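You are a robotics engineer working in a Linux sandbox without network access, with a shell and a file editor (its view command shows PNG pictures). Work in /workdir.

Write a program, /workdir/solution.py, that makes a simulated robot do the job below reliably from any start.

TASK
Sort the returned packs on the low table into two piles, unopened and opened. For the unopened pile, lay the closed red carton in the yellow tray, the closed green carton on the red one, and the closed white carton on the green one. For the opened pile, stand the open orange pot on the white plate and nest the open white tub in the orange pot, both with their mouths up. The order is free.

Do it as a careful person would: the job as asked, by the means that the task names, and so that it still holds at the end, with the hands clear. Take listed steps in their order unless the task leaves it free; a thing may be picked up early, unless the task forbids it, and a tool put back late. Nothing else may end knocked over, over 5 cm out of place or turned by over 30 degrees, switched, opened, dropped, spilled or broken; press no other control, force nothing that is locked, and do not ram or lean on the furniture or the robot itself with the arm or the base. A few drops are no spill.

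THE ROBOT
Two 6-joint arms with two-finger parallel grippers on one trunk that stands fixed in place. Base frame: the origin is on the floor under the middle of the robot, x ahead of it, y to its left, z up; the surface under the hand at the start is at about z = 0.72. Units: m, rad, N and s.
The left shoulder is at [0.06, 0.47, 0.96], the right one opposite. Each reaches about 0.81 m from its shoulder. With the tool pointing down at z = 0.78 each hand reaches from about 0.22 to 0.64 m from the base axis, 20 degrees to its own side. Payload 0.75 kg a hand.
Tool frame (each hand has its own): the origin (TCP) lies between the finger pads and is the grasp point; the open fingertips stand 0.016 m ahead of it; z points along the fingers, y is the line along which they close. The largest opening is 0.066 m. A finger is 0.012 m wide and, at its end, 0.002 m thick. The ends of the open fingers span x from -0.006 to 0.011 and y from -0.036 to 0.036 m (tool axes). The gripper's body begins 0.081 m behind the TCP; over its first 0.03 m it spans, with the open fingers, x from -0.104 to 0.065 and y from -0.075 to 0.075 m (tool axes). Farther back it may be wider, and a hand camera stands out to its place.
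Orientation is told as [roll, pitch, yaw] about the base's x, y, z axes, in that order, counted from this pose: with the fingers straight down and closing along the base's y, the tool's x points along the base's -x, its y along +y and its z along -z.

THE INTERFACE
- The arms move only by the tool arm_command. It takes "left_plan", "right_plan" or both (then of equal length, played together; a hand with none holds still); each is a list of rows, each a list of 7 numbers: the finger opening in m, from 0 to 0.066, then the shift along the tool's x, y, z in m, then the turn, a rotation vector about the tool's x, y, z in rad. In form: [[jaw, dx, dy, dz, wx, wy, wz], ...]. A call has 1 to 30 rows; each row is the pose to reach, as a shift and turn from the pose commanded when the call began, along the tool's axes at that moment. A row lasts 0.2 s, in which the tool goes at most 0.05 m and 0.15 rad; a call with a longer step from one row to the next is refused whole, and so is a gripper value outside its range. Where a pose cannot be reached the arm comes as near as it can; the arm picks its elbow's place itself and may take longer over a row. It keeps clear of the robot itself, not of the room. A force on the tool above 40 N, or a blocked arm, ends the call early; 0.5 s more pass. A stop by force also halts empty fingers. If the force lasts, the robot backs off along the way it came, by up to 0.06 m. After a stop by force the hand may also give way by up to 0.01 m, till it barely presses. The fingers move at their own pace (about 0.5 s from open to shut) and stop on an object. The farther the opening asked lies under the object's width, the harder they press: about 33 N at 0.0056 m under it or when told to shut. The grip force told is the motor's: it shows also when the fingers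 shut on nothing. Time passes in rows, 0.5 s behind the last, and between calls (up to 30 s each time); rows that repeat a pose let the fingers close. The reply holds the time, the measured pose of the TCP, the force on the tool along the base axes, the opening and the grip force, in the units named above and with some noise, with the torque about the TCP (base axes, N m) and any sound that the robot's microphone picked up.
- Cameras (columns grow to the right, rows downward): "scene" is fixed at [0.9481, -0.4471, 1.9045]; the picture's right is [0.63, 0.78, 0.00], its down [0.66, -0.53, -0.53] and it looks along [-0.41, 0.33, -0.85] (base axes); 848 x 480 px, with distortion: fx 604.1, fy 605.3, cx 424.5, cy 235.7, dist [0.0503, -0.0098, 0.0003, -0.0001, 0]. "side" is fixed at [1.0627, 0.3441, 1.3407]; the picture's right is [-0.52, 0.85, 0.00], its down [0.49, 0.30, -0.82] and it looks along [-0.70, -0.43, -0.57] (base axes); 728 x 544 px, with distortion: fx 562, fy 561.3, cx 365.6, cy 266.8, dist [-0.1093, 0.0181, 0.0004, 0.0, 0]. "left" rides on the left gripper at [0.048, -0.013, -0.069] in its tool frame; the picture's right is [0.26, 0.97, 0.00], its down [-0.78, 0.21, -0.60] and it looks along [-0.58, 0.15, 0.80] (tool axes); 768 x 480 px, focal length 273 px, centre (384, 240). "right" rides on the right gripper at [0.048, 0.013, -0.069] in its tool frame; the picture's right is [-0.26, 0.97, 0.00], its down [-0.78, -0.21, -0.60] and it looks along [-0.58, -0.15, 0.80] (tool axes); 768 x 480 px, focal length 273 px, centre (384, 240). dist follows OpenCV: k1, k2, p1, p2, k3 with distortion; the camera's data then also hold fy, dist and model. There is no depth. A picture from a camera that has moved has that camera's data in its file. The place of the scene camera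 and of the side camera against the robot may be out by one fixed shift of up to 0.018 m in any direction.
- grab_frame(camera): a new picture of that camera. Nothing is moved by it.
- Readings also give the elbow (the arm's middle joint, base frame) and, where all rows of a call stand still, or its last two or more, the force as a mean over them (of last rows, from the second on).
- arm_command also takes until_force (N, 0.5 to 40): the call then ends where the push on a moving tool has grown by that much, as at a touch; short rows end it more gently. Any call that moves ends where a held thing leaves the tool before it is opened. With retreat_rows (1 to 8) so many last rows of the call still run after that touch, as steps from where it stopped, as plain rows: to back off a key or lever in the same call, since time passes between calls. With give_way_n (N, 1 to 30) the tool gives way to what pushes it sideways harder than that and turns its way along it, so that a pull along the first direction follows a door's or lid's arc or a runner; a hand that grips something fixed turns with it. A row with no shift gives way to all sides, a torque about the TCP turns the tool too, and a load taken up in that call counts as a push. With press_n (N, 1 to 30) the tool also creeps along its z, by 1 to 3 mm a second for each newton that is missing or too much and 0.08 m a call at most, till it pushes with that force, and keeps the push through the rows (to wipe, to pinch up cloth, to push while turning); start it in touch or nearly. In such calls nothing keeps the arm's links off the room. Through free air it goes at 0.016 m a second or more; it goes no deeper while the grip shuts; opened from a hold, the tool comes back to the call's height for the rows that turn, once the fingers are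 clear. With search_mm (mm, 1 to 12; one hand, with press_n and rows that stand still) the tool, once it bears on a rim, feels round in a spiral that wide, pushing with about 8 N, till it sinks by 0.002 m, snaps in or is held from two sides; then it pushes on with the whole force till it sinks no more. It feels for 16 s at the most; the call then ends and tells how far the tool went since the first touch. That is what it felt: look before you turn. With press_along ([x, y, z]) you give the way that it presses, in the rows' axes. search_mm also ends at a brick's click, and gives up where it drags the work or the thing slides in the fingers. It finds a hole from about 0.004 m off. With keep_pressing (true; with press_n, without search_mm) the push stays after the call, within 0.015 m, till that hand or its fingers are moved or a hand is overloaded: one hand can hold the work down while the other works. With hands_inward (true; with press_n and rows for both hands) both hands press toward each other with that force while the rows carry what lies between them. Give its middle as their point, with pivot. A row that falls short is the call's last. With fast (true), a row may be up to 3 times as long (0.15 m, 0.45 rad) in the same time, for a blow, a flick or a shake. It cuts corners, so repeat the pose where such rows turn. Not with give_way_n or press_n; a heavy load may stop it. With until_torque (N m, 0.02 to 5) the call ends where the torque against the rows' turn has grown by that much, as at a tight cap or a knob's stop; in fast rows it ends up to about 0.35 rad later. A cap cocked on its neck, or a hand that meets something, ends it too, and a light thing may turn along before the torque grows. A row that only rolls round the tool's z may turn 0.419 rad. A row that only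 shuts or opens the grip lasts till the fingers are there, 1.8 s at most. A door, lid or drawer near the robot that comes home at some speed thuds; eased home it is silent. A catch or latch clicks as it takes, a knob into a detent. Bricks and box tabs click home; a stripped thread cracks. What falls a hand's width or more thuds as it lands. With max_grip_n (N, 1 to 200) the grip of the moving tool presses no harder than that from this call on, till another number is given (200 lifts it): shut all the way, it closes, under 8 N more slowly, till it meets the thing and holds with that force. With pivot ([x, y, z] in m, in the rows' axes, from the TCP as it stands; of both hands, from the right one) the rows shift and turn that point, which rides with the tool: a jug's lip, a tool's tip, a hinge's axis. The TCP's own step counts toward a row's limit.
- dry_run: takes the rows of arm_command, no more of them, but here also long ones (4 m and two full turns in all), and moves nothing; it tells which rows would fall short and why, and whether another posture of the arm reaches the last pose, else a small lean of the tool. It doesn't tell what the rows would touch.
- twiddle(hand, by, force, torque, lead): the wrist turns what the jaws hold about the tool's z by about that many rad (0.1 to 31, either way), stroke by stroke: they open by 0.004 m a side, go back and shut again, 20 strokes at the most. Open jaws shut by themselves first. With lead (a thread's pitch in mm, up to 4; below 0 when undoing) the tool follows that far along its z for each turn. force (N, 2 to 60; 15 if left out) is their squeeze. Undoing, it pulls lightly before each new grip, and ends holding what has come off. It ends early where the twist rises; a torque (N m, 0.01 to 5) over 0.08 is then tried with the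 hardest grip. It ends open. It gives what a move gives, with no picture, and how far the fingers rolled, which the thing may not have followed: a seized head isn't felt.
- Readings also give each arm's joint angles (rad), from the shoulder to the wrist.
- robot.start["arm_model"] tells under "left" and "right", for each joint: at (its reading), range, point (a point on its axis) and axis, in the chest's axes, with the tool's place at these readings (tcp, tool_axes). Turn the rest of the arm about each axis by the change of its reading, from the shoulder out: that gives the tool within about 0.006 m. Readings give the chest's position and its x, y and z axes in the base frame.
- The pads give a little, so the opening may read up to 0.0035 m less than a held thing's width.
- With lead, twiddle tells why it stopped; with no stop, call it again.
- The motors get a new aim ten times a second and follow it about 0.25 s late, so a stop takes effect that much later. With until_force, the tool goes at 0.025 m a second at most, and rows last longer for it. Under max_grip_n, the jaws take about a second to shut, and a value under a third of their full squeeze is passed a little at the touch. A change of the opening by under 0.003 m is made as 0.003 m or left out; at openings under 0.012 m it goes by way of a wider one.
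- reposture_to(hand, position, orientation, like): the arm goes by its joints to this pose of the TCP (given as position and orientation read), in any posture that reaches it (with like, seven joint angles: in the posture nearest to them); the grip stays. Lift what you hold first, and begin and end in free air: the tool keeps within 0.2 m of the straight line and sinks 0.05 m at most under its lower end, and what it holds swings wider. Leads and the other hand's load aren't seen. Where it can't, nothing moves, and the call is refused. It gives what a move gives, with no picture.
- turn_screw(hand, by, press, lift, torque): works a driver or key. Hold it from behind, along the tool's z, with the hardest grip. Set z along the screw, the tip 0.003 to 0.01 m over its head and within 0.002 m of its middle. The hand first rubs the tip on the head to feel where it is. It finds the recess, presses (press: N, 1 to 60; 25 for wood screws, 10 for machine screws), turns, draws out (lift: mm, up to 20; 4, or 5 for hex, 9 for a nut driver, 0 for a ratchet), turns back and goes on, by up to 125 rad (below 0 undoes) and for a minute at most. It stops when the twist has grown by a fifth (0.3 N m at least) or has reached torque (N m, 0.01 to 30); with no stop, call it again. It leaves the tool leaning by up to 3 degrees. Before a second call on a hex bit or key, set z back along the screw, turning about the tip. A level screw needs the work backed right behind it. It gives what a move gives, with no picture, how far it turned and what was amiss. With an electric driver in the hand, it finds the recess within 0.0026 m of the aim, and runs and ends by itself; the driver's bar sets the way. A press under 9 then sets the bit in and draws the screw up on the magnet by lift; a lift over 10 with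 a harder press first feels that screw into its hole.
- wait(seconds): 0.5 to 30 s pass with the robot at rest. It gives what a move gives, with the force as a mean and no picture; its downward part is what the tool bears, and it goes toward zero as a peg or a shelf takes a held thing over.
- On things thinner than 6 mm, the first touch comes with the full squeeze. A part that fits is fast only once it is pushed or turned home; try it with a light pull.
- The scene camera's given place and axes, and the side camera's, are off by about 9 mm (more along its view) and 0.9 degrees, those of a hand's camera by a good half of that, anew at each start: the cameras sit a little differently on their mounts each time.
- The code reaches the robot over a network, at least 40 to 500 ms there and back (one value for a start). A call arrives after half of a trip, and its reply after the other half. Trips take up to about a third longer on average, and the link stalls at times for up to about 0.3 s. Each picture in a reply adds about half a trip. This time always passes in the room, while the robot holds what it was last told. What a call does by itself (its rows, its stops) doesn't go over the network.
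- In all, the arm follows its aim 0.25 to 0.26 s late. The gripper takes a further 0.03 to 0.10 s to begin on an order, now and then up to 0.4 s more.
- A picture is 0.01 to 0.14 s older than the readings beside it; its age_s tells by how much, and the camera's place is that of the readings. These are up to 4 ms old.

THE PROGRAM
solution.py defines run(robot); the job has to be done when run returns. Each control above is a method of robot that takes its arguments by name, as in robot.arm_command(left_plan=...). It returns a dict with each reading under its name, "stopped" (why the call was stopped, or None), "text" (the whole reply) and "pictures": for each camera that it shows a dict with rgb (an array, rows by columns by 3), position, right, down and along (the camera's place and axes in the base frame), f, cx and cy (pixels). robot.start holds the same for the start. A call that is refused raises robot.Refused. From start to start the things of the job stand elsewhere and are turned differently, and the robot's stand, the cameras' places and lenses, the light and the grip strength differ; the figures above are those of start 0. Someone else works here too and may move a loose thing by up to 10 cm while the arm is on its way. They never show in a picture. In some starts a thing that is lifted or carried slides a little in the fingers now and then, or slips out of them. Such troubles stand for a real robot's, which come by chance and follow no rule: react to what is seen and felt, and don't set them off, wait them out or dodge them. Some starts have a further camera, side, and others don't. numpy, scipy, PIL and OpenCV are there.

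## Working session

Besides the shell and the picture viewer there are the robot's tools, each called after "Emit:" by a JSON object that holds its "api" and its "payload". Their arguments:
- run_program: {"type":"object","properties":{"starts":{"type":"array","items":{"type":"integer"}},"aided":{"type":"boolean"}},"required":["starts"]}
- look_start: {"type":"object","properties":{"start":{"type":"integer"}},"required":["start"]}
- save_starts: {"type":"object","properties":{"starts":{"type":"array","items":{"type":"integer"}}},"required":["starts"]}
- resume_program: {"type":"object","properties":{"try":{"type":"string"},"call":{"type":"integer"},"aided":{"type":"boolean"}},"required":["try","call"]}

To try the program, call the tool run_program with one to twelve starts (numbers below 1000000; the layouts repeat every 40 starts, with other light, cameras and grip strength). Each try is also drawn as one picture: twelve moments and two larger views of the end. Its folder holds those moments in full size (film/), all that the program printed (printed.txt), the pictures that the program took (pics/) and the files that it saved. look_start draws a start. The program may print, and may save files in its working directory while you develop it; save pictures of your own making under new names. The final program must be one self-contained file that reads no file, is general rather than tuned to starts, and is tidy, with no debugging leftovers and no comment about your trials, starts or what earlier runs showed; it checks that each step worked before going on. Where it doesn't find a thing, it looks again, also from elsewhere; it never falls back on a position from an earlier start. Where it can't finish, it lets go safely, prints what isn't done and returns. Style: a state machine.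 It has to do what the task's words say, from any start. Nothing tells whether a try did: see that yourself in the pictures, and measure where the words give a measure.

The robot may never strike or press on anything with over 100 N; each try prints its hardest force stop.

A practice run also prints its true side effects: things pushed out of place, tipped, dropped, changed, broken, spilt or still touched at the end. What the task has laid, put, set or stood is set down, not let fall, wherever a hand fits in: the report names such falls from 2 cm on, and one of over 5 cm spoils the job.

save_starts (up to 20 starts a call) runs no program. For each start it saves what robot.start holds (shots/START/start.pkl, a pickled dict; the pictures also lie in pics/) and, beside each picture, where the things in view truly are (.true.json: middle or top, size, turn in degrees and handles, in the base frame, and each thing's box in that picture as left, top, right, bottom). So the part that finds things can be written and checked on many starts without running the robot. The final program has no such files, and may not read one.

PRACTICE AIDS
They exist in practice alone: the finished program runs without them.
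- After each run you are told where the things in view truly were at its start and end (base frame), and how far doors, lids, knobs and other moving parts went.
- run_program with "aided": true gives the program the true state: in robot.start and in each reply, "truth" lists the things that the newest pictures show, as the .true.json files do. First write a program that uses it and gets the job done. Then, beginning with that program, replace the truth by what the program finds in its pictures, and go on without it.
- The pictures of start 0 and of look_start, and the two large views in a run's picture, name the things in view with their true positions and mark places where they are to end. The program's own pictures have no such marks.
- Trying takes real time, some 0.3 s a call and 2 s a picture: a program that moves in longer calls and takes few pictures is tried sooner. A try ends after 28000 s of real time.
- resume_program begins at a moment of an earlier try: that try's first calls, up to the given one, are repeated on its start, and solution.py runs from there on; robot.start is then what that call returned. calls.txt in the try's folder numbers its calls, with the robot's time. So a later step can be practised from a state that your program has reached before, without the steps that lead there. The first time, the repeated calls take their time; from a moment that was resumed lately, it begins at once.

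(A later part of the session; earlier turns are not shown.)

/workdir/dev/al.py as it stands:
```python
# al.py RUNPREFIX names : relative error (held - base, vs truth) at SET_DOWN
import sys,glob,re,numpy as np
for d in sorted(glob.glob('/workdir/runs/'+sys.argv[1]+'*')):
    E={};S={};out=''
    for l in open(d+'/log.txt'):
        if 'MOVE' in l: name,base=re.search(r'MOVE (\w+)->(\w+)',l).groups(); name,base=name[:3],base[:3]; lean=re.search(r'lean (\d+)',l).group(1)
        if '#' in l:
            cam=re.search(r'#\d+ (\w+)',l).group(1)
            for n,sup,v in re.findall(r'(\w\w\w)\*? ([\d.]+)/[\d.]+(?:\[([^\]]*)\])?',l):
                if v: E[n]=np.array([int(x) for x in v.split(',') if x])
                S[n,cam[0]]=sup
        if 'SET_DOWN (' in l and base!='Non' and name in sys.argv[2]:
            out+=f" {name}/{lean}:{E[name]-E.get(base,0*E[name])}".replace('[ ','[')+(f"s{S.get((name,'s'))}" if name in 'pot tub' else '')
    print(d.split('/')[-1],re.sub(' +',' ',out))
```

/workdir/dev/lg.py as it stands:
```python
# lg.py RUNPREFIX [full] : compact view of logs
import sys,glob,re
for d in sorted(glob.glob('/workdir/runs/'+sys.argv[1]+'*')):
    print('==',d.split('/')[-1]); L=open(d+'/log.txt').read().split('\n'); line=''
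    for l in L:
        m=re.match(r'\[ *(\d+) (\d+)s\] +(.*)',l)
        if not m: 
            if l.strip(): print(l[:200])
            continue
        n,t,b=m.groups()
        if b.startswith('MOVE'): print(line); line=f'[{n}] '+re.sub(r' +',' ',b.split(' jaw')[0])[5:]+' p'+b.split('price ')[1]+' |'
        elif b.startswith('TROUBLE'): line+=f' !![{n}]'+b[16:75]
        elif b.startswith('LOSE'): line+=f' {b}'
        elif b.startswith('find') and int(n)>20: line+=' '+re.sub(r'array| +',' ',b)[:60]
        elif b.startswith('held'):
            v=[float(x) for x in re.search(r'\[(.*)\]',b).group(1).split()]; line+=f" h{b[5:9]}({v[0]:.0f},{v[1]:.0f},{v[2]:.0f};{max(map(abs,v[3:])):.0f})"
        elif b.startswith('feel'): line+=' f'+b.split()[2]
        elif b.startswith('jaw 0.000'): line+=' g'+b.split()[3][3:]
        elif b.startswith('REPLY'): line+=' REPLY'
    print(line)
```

Emit:
{"api": "run_program", "payload": {"starts": [29,1,4,6,7,9], "aided": true}}

```text
start 29: the program ran to its end; ended at 721 s after 392 calls; force stops 0; side effects: none; picture: runs/008_start29/film.png
truly, at the start (base frame, m): staples box middle [0.399, 0.179, 0.735], turned 7.0 degrees; tees tray top [0.676, 0.128, 0.723], turned -51.0 degrees; panel pins box middle [0.386, 0.094, 0.74], turned 122.0 degrees; bandage box middle [0.472, 0.073, 0.75], turned -83.0 degrees; screw pot middle [0.405, -0.129, 0.75], turned 116.0 degrees; side plate top [0.659, -0.196, 0.726], turned 21.0 degrees; screw tub middle [0.303, -0.284, 0.755], turned -94.0 degrees; screw pot top [0.405, -0.129, 0.724], turned 116.0 degrees; screw gun middle [0.349, 0.3, 0.877], turned 95.0 degrees; screw gun direction switch middle [0.357, 0.281, 0.894], slid to 0.0 (shut 0.0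, open 0.012); screw gun trigger middle [0.349, 0.3, 0.883], slid to -0.0 (shut 0.0, open 0.006); screw gun chuck middle [0.337, 0.437, 0.93], turned to 0.0 degrees (shut 0.0, open 360.0); battery pack middle [0.35, 0.29, 0.749], turned 95.0 degrees; side plate middle [0.659, -0.196, 0.73], turned 21.0 degrees
truly, at the end (base frame, m): staples box middle [0.631, 0.1, 0.739], turned 123.0 degrees; tees tray top [0.675, 0.128, 0.723], turned -51.0 degrees; panel pins box middle [0.629, 0.101, 0.774], turned 137.0 degrees; bandage box middle [0.625, 0.102, 0.824], turned -26.0 degrees; screw pot middle [0.655, -0.193, 0.756], turned 179.0 degrees; side plate top [0.659, -0.196, 0.726], turned 21.0 degrees; screw tub middle [0.654, -0.194, 0.765], turned 121.0 degrees; screw pot top [0.655, -0.193, 0.73], turned 179.0 degrees; screw gun chuck middle [0.337, 0.437, 0.93], turned to 0.0 degrees (shut 0.0, open 360.0); screw gun direction switch middle [0.357, 0.281, 0.894], slid to 0.0 (shut 0.0, open 0.012); screw gun trigger middle [0.349, 0.3, 0.883], slid to -0.0 (shut 0.0, open 0.006); screw gun middle [0.349, 0.3, 0.877], turned 95.0 degrees; battery pack middle [0.35, 0.29, 0.749], turned 95.0 degrees
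truly, parts that move: screw gun direction switch slides from 0 (shut) to 12 (open) mm: 0 at the start, 0 to 0 on the way, 0 at the end; screw gun trigger slides from 0 (shut) to 6 (open) mm: -0 at the start, -0 to -0 on the way, -0 at the end; screw gun chuck turns from 0 (shut) to 360 (open) degrees: 0 at the start, 0 to 0 on the way, 0 at the end
APPROACH: the red carton isn't where it was
CARRY: the left arm stopped: stopped in row 11 (left hand): the held thing left the tool; the commanded pose is now the measured one
Both piles stand.

start 1: the program ran to its end; ended at 486 s after 325 calls; force stops 0; side effects: none; picture: runs/008_start1/film.png
truly, at the start (base frame, m): staples box middle [0.304, 0.165, 0.735], turned 122.0 degrees; tees tray top [0.633, 0.111, 0.723], turned -64.0 degrees; panel pins box middle [0.309, 0.016, 0.74], turned 79.0 degrees; bandage box middle [0.44, 0.158, 0.75], turned -14.0 degrees; screw pot middle [0.351, -0.107, 0.75], turned -98.0 degrees; side plate top [0.578, -0.128, 0.726], turned 80.0 degrees; screw tub middle [0.321, -0.247, 0.755], turned -41.0 degrees; screw pot top [0.351, -0.107, 0.724], turned -98.0 degrees; screw gun middle [0.299, 0.35, 0.877], turned 95.0 degrees; screw gun direction switch middle [0.307, 0.331, 0.894], slid to 0.0 (shut 0.0, open 0.012); screw gun trigger middle [0.299, 0.35, 0.883], slid to -0.0 (shut 0.0, open 0.006); side plate middle [0.578, -0.128, 0.73], turned 80.0 degrees; battery pack middle [0.3, 0.34, 0.749], turned 95.0 degrees; screw gun chuck middle [0.287, 0.487, 0.93], turned to 0.0 degrees (shut 0.0, open 360.0); tees tray middle [0.633, 0.111, 0.742], turned -64.0 degrees
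truly, at the end (base frame, m): staples box middle [0.603, 0.101, 0.739], turned -60.0 degrees; tees tray top [0.633, 0.111, 0.723], turned -64.0 degrees; panel pins box middle [0.604, 0.1, 0.774], turned 135.0 degrees; bandage box middle [0.603, 0.1, 0.824], turned -43.0 degrees; screw pot middle [0.573, -0.126, 0.756], turned -165.0 degrees; screw tub middle [0.574, -0.127, 0.765], turned -174.0 degrees; screw gun chuck middle [0.287, 0.487, 0.93], turned to 0.0 degrees (shut 0.0, open 360.0); screw gun direction switch middle [0.307, 0.331, 0.894], slid to 0.0 (shut 0.0, open 0.012); screw gun middle [0.299, 0.35, 0.877], turned 95.0 degrees; screw gun trigger middle [0.299, 0.35, 0.883], slid to -0.0 (shut 0.0, open 0.006); battery pack middle [0.3, 0.34, 0.749], turned 95.0 degrees
truly, parts that move: screw gun direction switch slides from 0 (shut) to 12 (open) mm: 0 at the start, 0 to 0 on the way, 0 at the end; screw gun trigger slides from 0 (shut) to 6 (open) mm: -0 at the start, -0 to -0 on the way, -0 at the end; screw gun chuck turns from 0 (shut) to 360 (open) degrees: 0 at the start, 0 to 0 on the way, 0 at the end
Both piles stand.

start 4: the program ran to its end; ended at 600 s after 359 calls; force stops 0; side effects: none; picture: runs/008_start4/film.png
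truly, at the start (base frame, m): staples box middle [0.327, 0.17, 0.735], turned 45.0 degrees; tees tray top [0.671, 0.104, 0.723], turned 12.0 degrees; panel pins box middle [0.364, 0.001, 0.74], turned -35.0 degrees; bandage box middle [0.418, 0.165, 0.75], turned -85.0 degrees; screw pot middle [0.445, -0.154, 0.75], turned -1.0 degrees; side plate top [0.66, -0.164, 0.726], turned 101.0 degrees; screw tub middle [0.319, -0.105, 0.755], turned -173.0 degrees; screw pot top [0.445, -0.154, 0.724], turned -1.0 degrees; screw gun middle [0.349, 0.35, 0.877], turned 95.0 degrees; screw gun direction switch middle [0.357, 0.33, 0.894], slid to 0.0 (shut 0.0, open 0.012); battery pack middle [0.35, 0.34, 0.749], turned 95.0 degrees
truly, at the end (base frame, m): staples box middle [0.669, 0.129, 0.739], turned -44.0 degrees; tees tray top [0.671, 0.104, 0.723], turned 12.0 degrees; panel pins box middle [0.67, 0.128, 0.774], turned -45.0 degrees; bandage box middle [0.668, 0.131, 0.824], turned -29.0 degrees; screw pot middle [0.661, -0.168, 0.756], turned -79.0 degrees; side plate top [0.66, -0.164, 0.726], turned 101.0 degrees; screw tub middle [0.66, -0.167, 0.765], turned 76.0 degrees; screw pot top [0.661, -0.168, 0.73], turned -79.0 degrees; screw gun direction switch middle [0.357, 0.33, 0.894], slid to 0.0 (shut 0.0, open 0.012); screw gun middle [0.349, 0.35, 0.877], turned 95.0 degrees; battery pack middle [0.35, 0.34, 0.749], turned 95.0 degrees
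truly, parts that move: screw gun direction switch slides from 0 (shut) to 12 (open) mm: 0 at the start, 0 to 0 on the way, 0 at the end; screw gun chuck turns from 0 (shut) to 360 (open) degrees: 0 at the start, 0 to 0 on the way, 0 at the end; screw gun trigger slides from 0 (shut) to 6 (open) mm: -0 at the start, -0 to -0 on the way, -0 at the end
APPROACH: the white carton isn't where it was
Both piles stand.

start 6: the program ran to its end; ended at 508 s after 313 calls; force stops 0; side effects: none; picture: runs/008_start6/film.png
truly, at the start (base frame, m): staples box middle [0.346, 0.102, 0.735], turned -27.0 degrees; tees tray top [0.563, 0.064, 0.723], turned 175.0 degrees; panel pins box middle [0.341, -0.003, 0.74], turned 147.0 degrees; bandage box middle [0.435, 0.035, 0.75], turned -88.0 degrees; screw pot middle [0.362, -0.134, 0.75], turned 85.0 degrees; side plate top [0.561, -0.216, 0.726], turned -3.0 degrees; screw tub middle [0.298, -0.272, 0.755], turned 153.0 degrees; screw pot top [0.362, -0.134, 0.724], turned 85.0 degrees; screw gun middle [0.299, 0.3, 0.877], turned 95.0 degrees; screw gun direction switch middle [0.307, 0.281, 0.894], slid to 0.0 (shut 0.0, open 0.012); screw gun trigger middle [0.299, 0.3, 0.883], slid to -0.0 (shut 0.0, open 0.006); tees tray middle [0.563, 0.064, 0.742], turned 175.0 degrees; battery pack middle [0.3, 0.29, 0.749], turned 95.0 degrees; screw gun chuck middle [0.287, 0.437, 0.93], turned to 0.0 degrees (shut 0.0, open 360.0); side plate middle [0.561, -0.216, 0.73], turned -3.0 degrees
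truly, at the end (base frame, m): staples box middle [0.565, 0.102, 0.739], turned -179.0 degrees; tees tray top [0.563, 0.063, 0.723], turned 175.0 degrees; panel pins box middle [0.565, 0.103, 0.774], turned 166.0 degrees; bandage box middle [0.564, 0.104, 0.824], turned -27.0 degrees; screw pot middle [0.555, -0.219, 0.756], turned 42.0 degrees; screw tub middle [0.555, -0.218, 0.765], turned 81.0 degrees; screw gun chuck middle [0.287, 0.437, 0.93], turned to 0.0 degrees (shut 0.0, open 360.0); screw gun direction switch middle [0.307, 0.281, 0.894], slid to 0.0 (shut 0.0, open 0.012); screw gun middle [0.299, 0.3, 0.877], turned 95.0 degrees; screw gun trigger middle [0.299, 0.3, 0.883], slid to -0.0 (shut 0.0, open 0.006); battery pack middle [0.3, 0.29, 0.749], turned 95.0 degrees
truly, parts that move: screw gun direction switch slides from 0 (shut) to 12 (open) mm: 0 at the start, 0 to 0 on the way, 0 at the end; screw gun trigger slides from 0 (shut) to 6 (open) mm: -0 at the start, -0 to -0 on the way, -0 at the end; screw gun chuck turns from 0 (shut) to 360 (open) degrees: 0 at the start, 0 to 0 on the way, 0 at the end
APPROACH: the white carton isn't where it was
Both piles stand.

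start 7: the program ran to its end; ended at 501 s after 343 calls; force stops 0; side effects: none; picture: runs/008_start7/film.png
truly, at the start (base frame, m): staples box middle [0.376, 0.165, 0.735], turned -104.0 degrees; tees tray top [0.68, 0.122, 0.723], turned -121.0 degrees; panel pins box middle [0.431, 0.046, 0.74], turned -102.0 degrees; bandage box middle [0.496, 0.236, 0.75], turned -62.0 degrees; screw pot middle [0.328, -0.018, 0.75], turned 4.0 degrees; side plate top [0.618, -0.129, 0.726], turned 80.0 degrees; screw tub middle [0.411, -0.198, 0.755], turned 57.0 degrees; screw pot top [0.328, -0.018, 0.724], turned 4.0 degrees; screw gun middle [0.349, 0.4, 0.877], turned 95.0 degrees; screw gun direction switch middle [0.357, 0.381, 0.894], slid to 0.0 (shut 0.0, open 0.012); screw gun trigger middle [0.349, 0.4, 0.883], slid to -0.0 (shut 0.0, open 0.006); battery pack middle [0.35, 0.39, 0.749], turned 95.0 degrees; screw gun chuck middle [0.337, 0.537, 0.93], turned to 0.0 degrees (shut 0.0, open 360.0); side plate middle [0.618, -0.129, 0.73], turned 80.0 degrees; tees tray middle [0.68, 0.122, 0.742], turned -121.0 degrees
truly, at the end (base frame, m): staples box middle [0.655, 0.142, 0.739], turned 146.0 degrees; tees tray top [0.678, 0.123, 0.723], turned -121.0 degrees; panel pins box middle [0.657, 0.142, 0.774], turned -35.0 degrees; bandage box middle [0.657, 0.141, 0.824], turned -34.0 degrees; screw pot middle [0.617, -0.122, 0.756], turned -57.0 degrees; side plate top [0.618, -0.129, 0.726], turned 80.0 degrees; screw tub middle [0.618, -0.123, 0.765], turned -50.0 degrees; screw pot top [0.617, -0.122, 0.73], turned -57.0 degrees; screw gun direction switch middle [0.357, 0.381, 0.894], slid to 0.0 (shut 0.0, open 0.012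); screw gun middle [0.349, 0.4, 0.877], turned 95.0 degrees; screw gun trigger middle [0.349, 0.4, 0.883], slid to -0.0 (shut 0.0, open 0.006); screw gun chuck middle [0.337, 0.537, 0.93], turned to 0.0 degrees (shut 0.0, open 360.0); battery pack middle [0.35, 0.39, 0.749], turned 95.0 degrees
truly, parts that move: screw gun direction switch slides from 0 (shut) to 12 (open) mm: 0 at the start, 0 to 0 on the way, 0 at the end; screw gun trigger slides from 0 (shut) to 6 (open) mm: -0 at the start, -0 to -0 on the way, -0 at the end; screw gun chuck turns from 0 (shut) to 360 (open) degrees: 0 at the start, 0 to 0 on the way, 0 at the end
Both piles stand.

start 9: the program ran to its end; ended at 496 s after 351 calls; force stops 0; side effects: none; picture: runs/008_start9/film.png
truly, at the start (base frame, m): staples box middle [0.347, 0.237, 0.735], turned 166.0 degrees; tees tray top [0.612, 0.102, 0.723], turned 91.0 degrees; panel pins box middle [0.409, 0.077, 0.74], turned -142.0 degrees; bandage box middle [0.408, 0.158, 0.75], turned -169.0 degrees; screw pot middle [0.317, -0.057, 0.75], turned 114.0 degrees; side plate top [0.611, -0.14, 0.726], turned -153.0 degrees; screw tub middle [0.307, -0.21, 0.755], turned 92.0 degrees; screw pot top [0.317, -0.057, 0.724], turned 114.0 degrees; screw gun middle [0.349, 0.4, 0.877], turned 95.0 degrees; battery pack middle [0.35, 0.39, 0.749], turned 95.0 degrees; tees tray middle [0.612, 0.102, 0.742], turned 91.0 degrees
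truly, at the end (base frame, m): staples box middle [0.591, 0.106, 0.739], turned 2.0 degrees; tees tray top [0.612, 0.102, 0.723], turned 91.0 degrees; panel pins box middle [0.591, 0.107, 0.774], turned -29.0 degrees; bandage box middle [0.592, 0.106, 0.824], turned 153.0 degrees; screw pot middle [0.603, -0.135, 0.756], turned 157.0 degrees; screw tub middle [0.603, -0.137, 0.765], turned 157.0 degrees; screw gun middle [0.349, 0.4, 0.877], turned 95.0 degrees; screw gun direction switch middle [0.357, 0.38, 0.894], slid to 0.0 (shut 0.0, open 0.012); screw gun trigger middle [0.349, 0.4, 0.883], slid to -0.0 (shut 0.0, open 0.006); battery pack middle [0.35, 0.39, 0.749], turned 95.0 degrees
truly, parts that move: screw gun chuck turns from 0 (shut) to 360 (open) degrees: 0 at the start, 0 to 0 on the way, 0 at the end; screw gun direction switch slides from 0 (shut) to 12 (open) mm: 0 at the start, 0 to 0 on the way, 0 at the end; screw gun trigger slides from 0 (shut) to 6 (open) mm: -0 at the start, -0 to -0 on the way, -0 at the end
APPROACH: the red carton isn't where it was
Both piles stand.
```

```bash
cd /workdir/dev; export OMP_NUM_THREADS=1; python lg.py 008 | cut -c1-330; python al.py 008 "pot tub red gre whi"
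```

```text
== 008_start1

[22] pot->plate right lean 16 skew 0 at [ 40.6 -23.5 39. ] p0.1/0.2 | f0.1 g027 h0.98(-2,2,-0;1) h0.85(-1,2,-1;2) f2.5
[69] tub->pot right lean 20 skew 0 at [ 21.1 -36.6 62. ] p0.2/0.4 | f0.7 g027 h0.98(-3,0,0;1) h0.97(-2,0,0;1) f3.6
[127] red->tray left lean 25 skew 0 at [ 0. 0. 18.] p0.9/3.4 | f-1.2 g442 h0.99(1,0,-1;1) h0.98(1,0,-0;1) f3.3
[188] green->red left lean 30 skew 0 at [ 0. -0. 24.] p0.6/0.9 | f0.8 g490 h0.92(2,0,-0;0) h0.87(2,0,0;0) f3.6
[239] white->green left lean 20 skew 7 at [13.6 -0. 40. ] p2.0/3.1 | f0.8 g394 h0.90(0,0,2;5) h0.86(0,0,2;5) f1.9
[280] white->green left lean 35 skew 7 at [ 0. 0. 40.] p1.5/1.6 | f-0.3 g394 h0.77(3,2,-0;7) h0.80(1,2,1;7) f3.4
== 008_start29

[23] pot->plate right lean 25 skew 0 at [-45.3 -12.1 39. ] p0.3/0.6 | f-1.0 g051 h0.97(4,-4,-0;5) h0.98(3,-4,-1;4) f2.3
[71] tub->pot right lean 30 skew 0 at [ 21.1 -36.6 62. ] p0.4/0.7 | f-0.9 g039 h0.99(-4,-0,0;0) h0.97(-1,0,4;2) f2.4
[132] red->None left lean 25 skew 0 at [15.3 0. 18. ] p1.7/7.9 | LOSE red !![144]"the red carton isn't where it was") find red (0.88,  ([454.9, 199.7, 720. ]), 0.03)
[152] red->None left lean 20 skew 0 at [ 0. 0. 18.] p0.3/6.8 | f1.5 g442 h0.99(1,0,3;0) h0.92(2,0,8;2) f2.4
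[197] red->tray left lean 40 skew 0 at [15.3 -0. 18. ] p1.3/5.9 | f1.0 g442 h0.81(2,1,0;2) h0.86(3,1,0;1) f0.3
[257] green->None left lean 0 skew 7 at [ 0. 0. 24.] p1.6/4.2 | f0.9 g506 h0.94(0,2,1;7) REPLY !![280]'the left arm stopped: stopped in row 11 (left hand): the h LOSE green find green (0.86,  ([386.4, 70. , 720. ]), 0.04)
[288] green->red left lean 35 skew 0 at [ 0. 0. 24.] p0.8/1.6 | f0.8 g490 h0.78(-0,-0,1;1) h0.82(-0,-1,1;1) f2.8
[339] white->green left lean 25 skew 7 at [13.6 -0. 40. ] p2.6/3.4 | f0.8 g391 h0.73(-1,-0,3;6) h0.62(-1,-0,4;5) h0.72(2,0,4;3) h0.66(2,0,4;2) f1.7
== 008_start4

[22] pot->plate right lean 30 skew 0 at [ 45.3 -12.1 39. ] p0.5/0.7 | f-1.4 g024 h0.84(-3,1,-1;2) h0.89(-2,3,-1;4) h0.87(-1,3,-1;3) f4.8
[76] tub->pot right lean 35 skew 0 at [36.6 21.1 62. ] p0.8/0.9 | f0.2 g040 h0.98(-1,-2,1;0) h0.84(-1,-2,1;0) f2.9
[137] red->tray left lean 40 skew 0 at [-15.3 0. 18. ] p1.9/7.5 | f-0.7 g440 h0.97(-2,-0,-2;1) h0.92(-2,-1,-1;3) h0.97(-2,-0,-2;3) f3.3
[194] green->red left lean 45 skew 0 at [11.9 -0. 24. ] p2.2/3.2 | f-0.3 g488 h0.89(0,0,-1;1) h0.88(0,1,-1;1) f3.9
[247] white->None left lean 10 skew 0 at [ 0. 0. 40.] p0.1/2.8 | f-1.1 g376 h0.85(1,-0,0;2) h0.78(1,0,1;3) f0.6
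[288] white->green left lean 45 skew 0 at [ 0. 0. 40.] p1.2/1.6 | LOSE white !![297]"the white carton isn't where it was") find white (0.87,  ([429.8, 9.4, 720. ]), 0.06)
[306] white->green left lean 40 skew 7 at [ 0. 0. 40.] p2.1/2.7 | f-1.6 g390 h0.88(-2,1,1;6) h0.81(-1,0,1;3) h0.83(-1,0,1;3) f5.4
== 008_start6

[22] pot->plate right lean 4 skew 0 at [ 23.5 -40.6 39. ] p0.0/0.0 | f0.0 g019 h0.98(-4,-1,2;1) h0.81(-7,-3,1;8) h0.94(-6,-3,4;8) h0.96(-6,-3,1;8) f1.9
[80] tub->pot right lean 3 skew 0 at [ 36.6 -21.1 62. ] p0.0/0.0 | f-0.4 g038 h0.89(-3,-1,1;2) h0.91(-1,2,0;1) f2.9
[138] red->tray left lean 15 skew 0 at [ 0. 0. 18.] p0.6/2.3 | f0.3 g442 h0.98(1,0,-1;1) h0.94(1,0,-0;1) h0.98(0,0,-0;1) h0.97(0,0,-0;1) f3.2
[200] green->red left lean 25 skew 0 at [ 0. 0. 24.] p0.3/0.6 | f0.1 g486 h0.84(-0,0,-1;1) h0.86(-0,0,-1;1) f3.4
[247] white->green left lean 25 skew 0 at [ 0. 0. 40.] p0.6/0.8 | LOSE white !![256]"the white carton isn't where it was") find white (0.91,  ([430.8, 112.3, 721.8]), 0.06)
[264] white->green left lean 25 skew 0 at [ 0. 0. 40.] p0.6/0.7 | f0.0 g381 h0.86(1,1,-0;2) h0.71(0,0,-0;1) f4.4
== 008_start7

[22] pot->plate right lean 25 skew 0 at [ 45.3 -12.1 39. ] p0.3/0.5 | f-0.6 g027 h0.87(-4,-2,1;5) h0.92(-3,-1,-0;5) f3.1
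[73] tub->pot right lean 30 skew 0 at [-10.9 -40.8 62. ] p0.4/0.8 | f0.2 g042 h0.96(-2,2,-1;2) h0.85(-1,1,-0;2) f5.1
[138] red->tray left lean 35 skew 0 at [ 0. 0. 18.] p1.0/2.6 | f0.4 g441 h0.98(1,-0,-0;1) h0.92(0,-1,-0;1) f7.3 h0.90(0,-0,-0;1)
[201] green->red left lean 35 skew 0 at [ 0. 0. 24.] p0.7/1.1 | f1.0 g488 h0.92(-0,1,1;1) h0.87(-0,1,1;1) f4.7
[253] white->None left lean 0 skew 0 at [ 0. 0. 40.] p0.0/2.2 | f-1.3 g380 h0.72(2,1,-2;1) h0.74(2,1,-1;1) f3.1
[295] white->green left lean 40 skew 0 at [ 0. -0. 40.] p1.0/1.2 | f0.3 g380 h0.94(1,1,-0;0) h0.89(1,1,-0;1) f4.7
== 008_start9

[23] pot->plate right lean 20 skew 0 at [-12.1 45.3 39. ] p0.3/0.4 | f0.2 g024 h0.94(-1,-2,-2;2) h0.89(-2,-2,-1;4) h0.87(-2,-2,-1;4) f4.3
[77] tub->pot right lean 25 skew 0 at [ 0. 42.2 62. ] p0.4/0.6 | f0.6 g038 h0.85(-2,-1,1;1) h0.81(-2,-0,1;0) f3.5
[134] red->tray left lean 25 skew 7 at [15.3 -0. 18. ] p2.6/3.8 | LOSE red !![143]"the red carton isn't where it was") find red (0.84,  ([418.4, 246.1, 720. ]), 0.03)
[150] white->None left lean 10 skew 0 at [-13.6 0. 40. ] p1.4/4.7 | f0.3 g370 h0.71(-2,-1,1;2) h0.69(-2,-1,2;2) f3.5
[192] red->tray left lean 25 skew 0 at [-15.3 0. 18. ] p0.9/2.4 | f-0.1 g440 h0.99(-1,0,1;1) h0.99(-2,1,3;6) h0.99(-2,1,2;7) f3.7
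[249] green->red left lean 25 skew 0 at [ 0. 0. 24.] p0.6/1.0 | f-0.8 g489 h0.94(-1,0,-2;1) h0.88(-0,1,-2;0) f3.1
[296] white->green left lean 25 skew 0 at [ 0. 0. 40.] p0.5/0.8 | f1.1 g370 h0.69(1,-0,0;3) h0.64(0,-1,1;3) h0.66(0,-0,1;2) f7.2 h0.62(1,-0,1;2)
008_start1  pot/16:[0 -2 0]s0.85 tub/20:[1 3 1]s0.78 red/25:[-1 2 -2] gre/30:[1 0 1] whi/20:[0 4 0] whi/35:[2 -1 -1]
008_start29  pot/25:[-1 -1 0]s0.80 tub/30:[0 -1 -2]s0.80 red/40:[1 -1 3] gre/35:[2 -1 0] whi/25:[4 -1 -2]
008_start4  pot/30:[-2 0 1]s0.94 tub/35:[0 -1 1]s0.82 red/40:[3 -2 2] gre/45:[1 1 2] whi/40:[2 -3 3]
008_start6  pot/4:[6 2 -1]s0.62 tub/3:[-1 0 0]s0.60 red/15:[1 -1 -1] gre/25:[3 -1 0] whi/25:[1 -3 1]
008_start7  pot/25:[0 -2 0]s0.71 tub/30:[1 0 2]s0.67 red/35:[-3 -2 3] gre/35:[-1 -2 2] whi/40:[0 0 2]
008_start9  pot/20:[1 1 1]s0.82 tub/25:[0 -1 0]s0.85 red/25:[1 -3 0] gre/25:[0 -1 0] whi/25:[0 -2 1]
```

```bash
cd /workdir/dev; awk -F'[][ ]+' '$2>=255 && $2<=281' ../runs/008_start1/log.txt | grep -v "^\[.*jaw" | cut -c1-170 | head -50
```

```text
[255 384s]   #75 left: tra 0.66/0.4[1,0,0] whi 0.81/0.9[2,1,0] red 0.57/0.3[2,-1,-2] gre 0.64/1.0[2,0,-1]
[256 386s] LIFT (real 728) err [-1.1 -5.3  0.5 -0.3 -0.7 -3.9]
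[257 387s]   via [429.7 160.3 790.6] off [ 1.7  0.5 -0.3]
[258 387s]   #76 left: tra 0.80/0.2[1,0,0] gre 0.71/0.5[2,0,-1] whi* 0.90/0.7[3,2,0]
[258 387s]   held 0.90 gap 0.0394 vs plan [ 0.3  0.2  2.2 -5.  -1.6 -0.6] tilt 2.3
[258 387s] CARRY (real 731) err [-0.8 -5.2  0.4 -0.1 -1.  -4. ]
[259 387s]   #77 left: tra 0.82/0.2[1,0,0] gre 0.73/0.5[2,-1,-1] whi* 0.89/0.7[3,2,-1]
[260 387s]   #78 left: tra 0.80/0.2[1,0,0] gre 0.77/0.5[2,-1,-1] whi* 0.89/0.7[3,2,-1]
[261 391s]   via [407.1 139.8 795.1] off [-0.6  3.   0.6]
[261 391s] ALIGN (real 738) err [-0.7 -5.  -0.  -0.3 -1.1 -3.9]
[262 391s]   #79 left: tra 0.80/0.2[1,0,0] gre 0.90/0.2[2,-1,-1] whi* 0.86/0.8[2,3,-1]
[262 391s]   held 0.86 gap 0.0394 vs plan [ 0.4  0.4  2.3 -5.3 -1.4 -0.7] tilt 0.1
[262 391s] SET_DOWN (real 740) err [-0.5 -4.9 -0.1 -0.4 -1.1 -3.9]
[269 401s]   feel short 1.9 left [-1.7  1.5 -1.9  0.   0.3  0.1]
[269 401s] RELEASE (real 753) err [-0.6 -4.9 -0.1 -0.4 -1.  -4. ]
[271 404s]   settle off 3.9
[274 407s]   #80 left: tra 0.87/0.7[1,1,0] red 0.77/0.4[2,-1,-2] gre 0.74/1.0[4,-1,-1] whi 0.91/1.0[2,1,0]
[274 407s] REVIEW (real 760) err [-1.4 -5.4  0.5 -0.3 -1.3 -3.8]
[277 413s]   #81 scene: tra 0.87/0.8 pla 0.99/0.9 pot 0.85/0.8[1,1,2] tub 0.74/0.7[1,1,1] red 0.82/0.7[2,-1,-2] gre 0.88/1.0[1,0,-1] whi 0.98/1.0[1,1,0]
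[278 413s]   #82 side: tra 0.69/1.0 pla 0.98/1.0 pot 0.75/0.9[1,1,2] tub 0.55/0.7[1,1,1] red 0.63/0.4[2,-1,-2] gre 0.81/1.0[2,0,-1] whi 0.86/1.0[2,1,0]
[279 413s]   #83 left: tra 0.70/1.0 pla 0.89/0.8 pot 0.72/0.8[1,1,2] tub 0.86/0.6[1,1,1] red 0.45/0.4[2,-1,-2] gre 0.79/1.0[2,0,-1] whi 0.97/0.7[2,1,0]
[280 413s]   #84 right: tra 0.75/1.0 pla 0.95/0.8 pot 0.80/0.8[2,1,2] tub 0.78/0.7[1,2,1] red 0.57/0.5[2,-1,-2] gre 0.65/1.0[2,0,-1] whi 0.81/0.2[2,1,0]
[280 413s]   drill (array([300.2, 351.7]), 95)
[280 413s] CHOOSE (real 779) err [ 0.2 -2.1  2.4  1.8 -2.5 -1.7]
[280 413s] APPROACH (real 786) err [ 0.2 -2.1  2.4  1.8 -2.5 -1.7]
```

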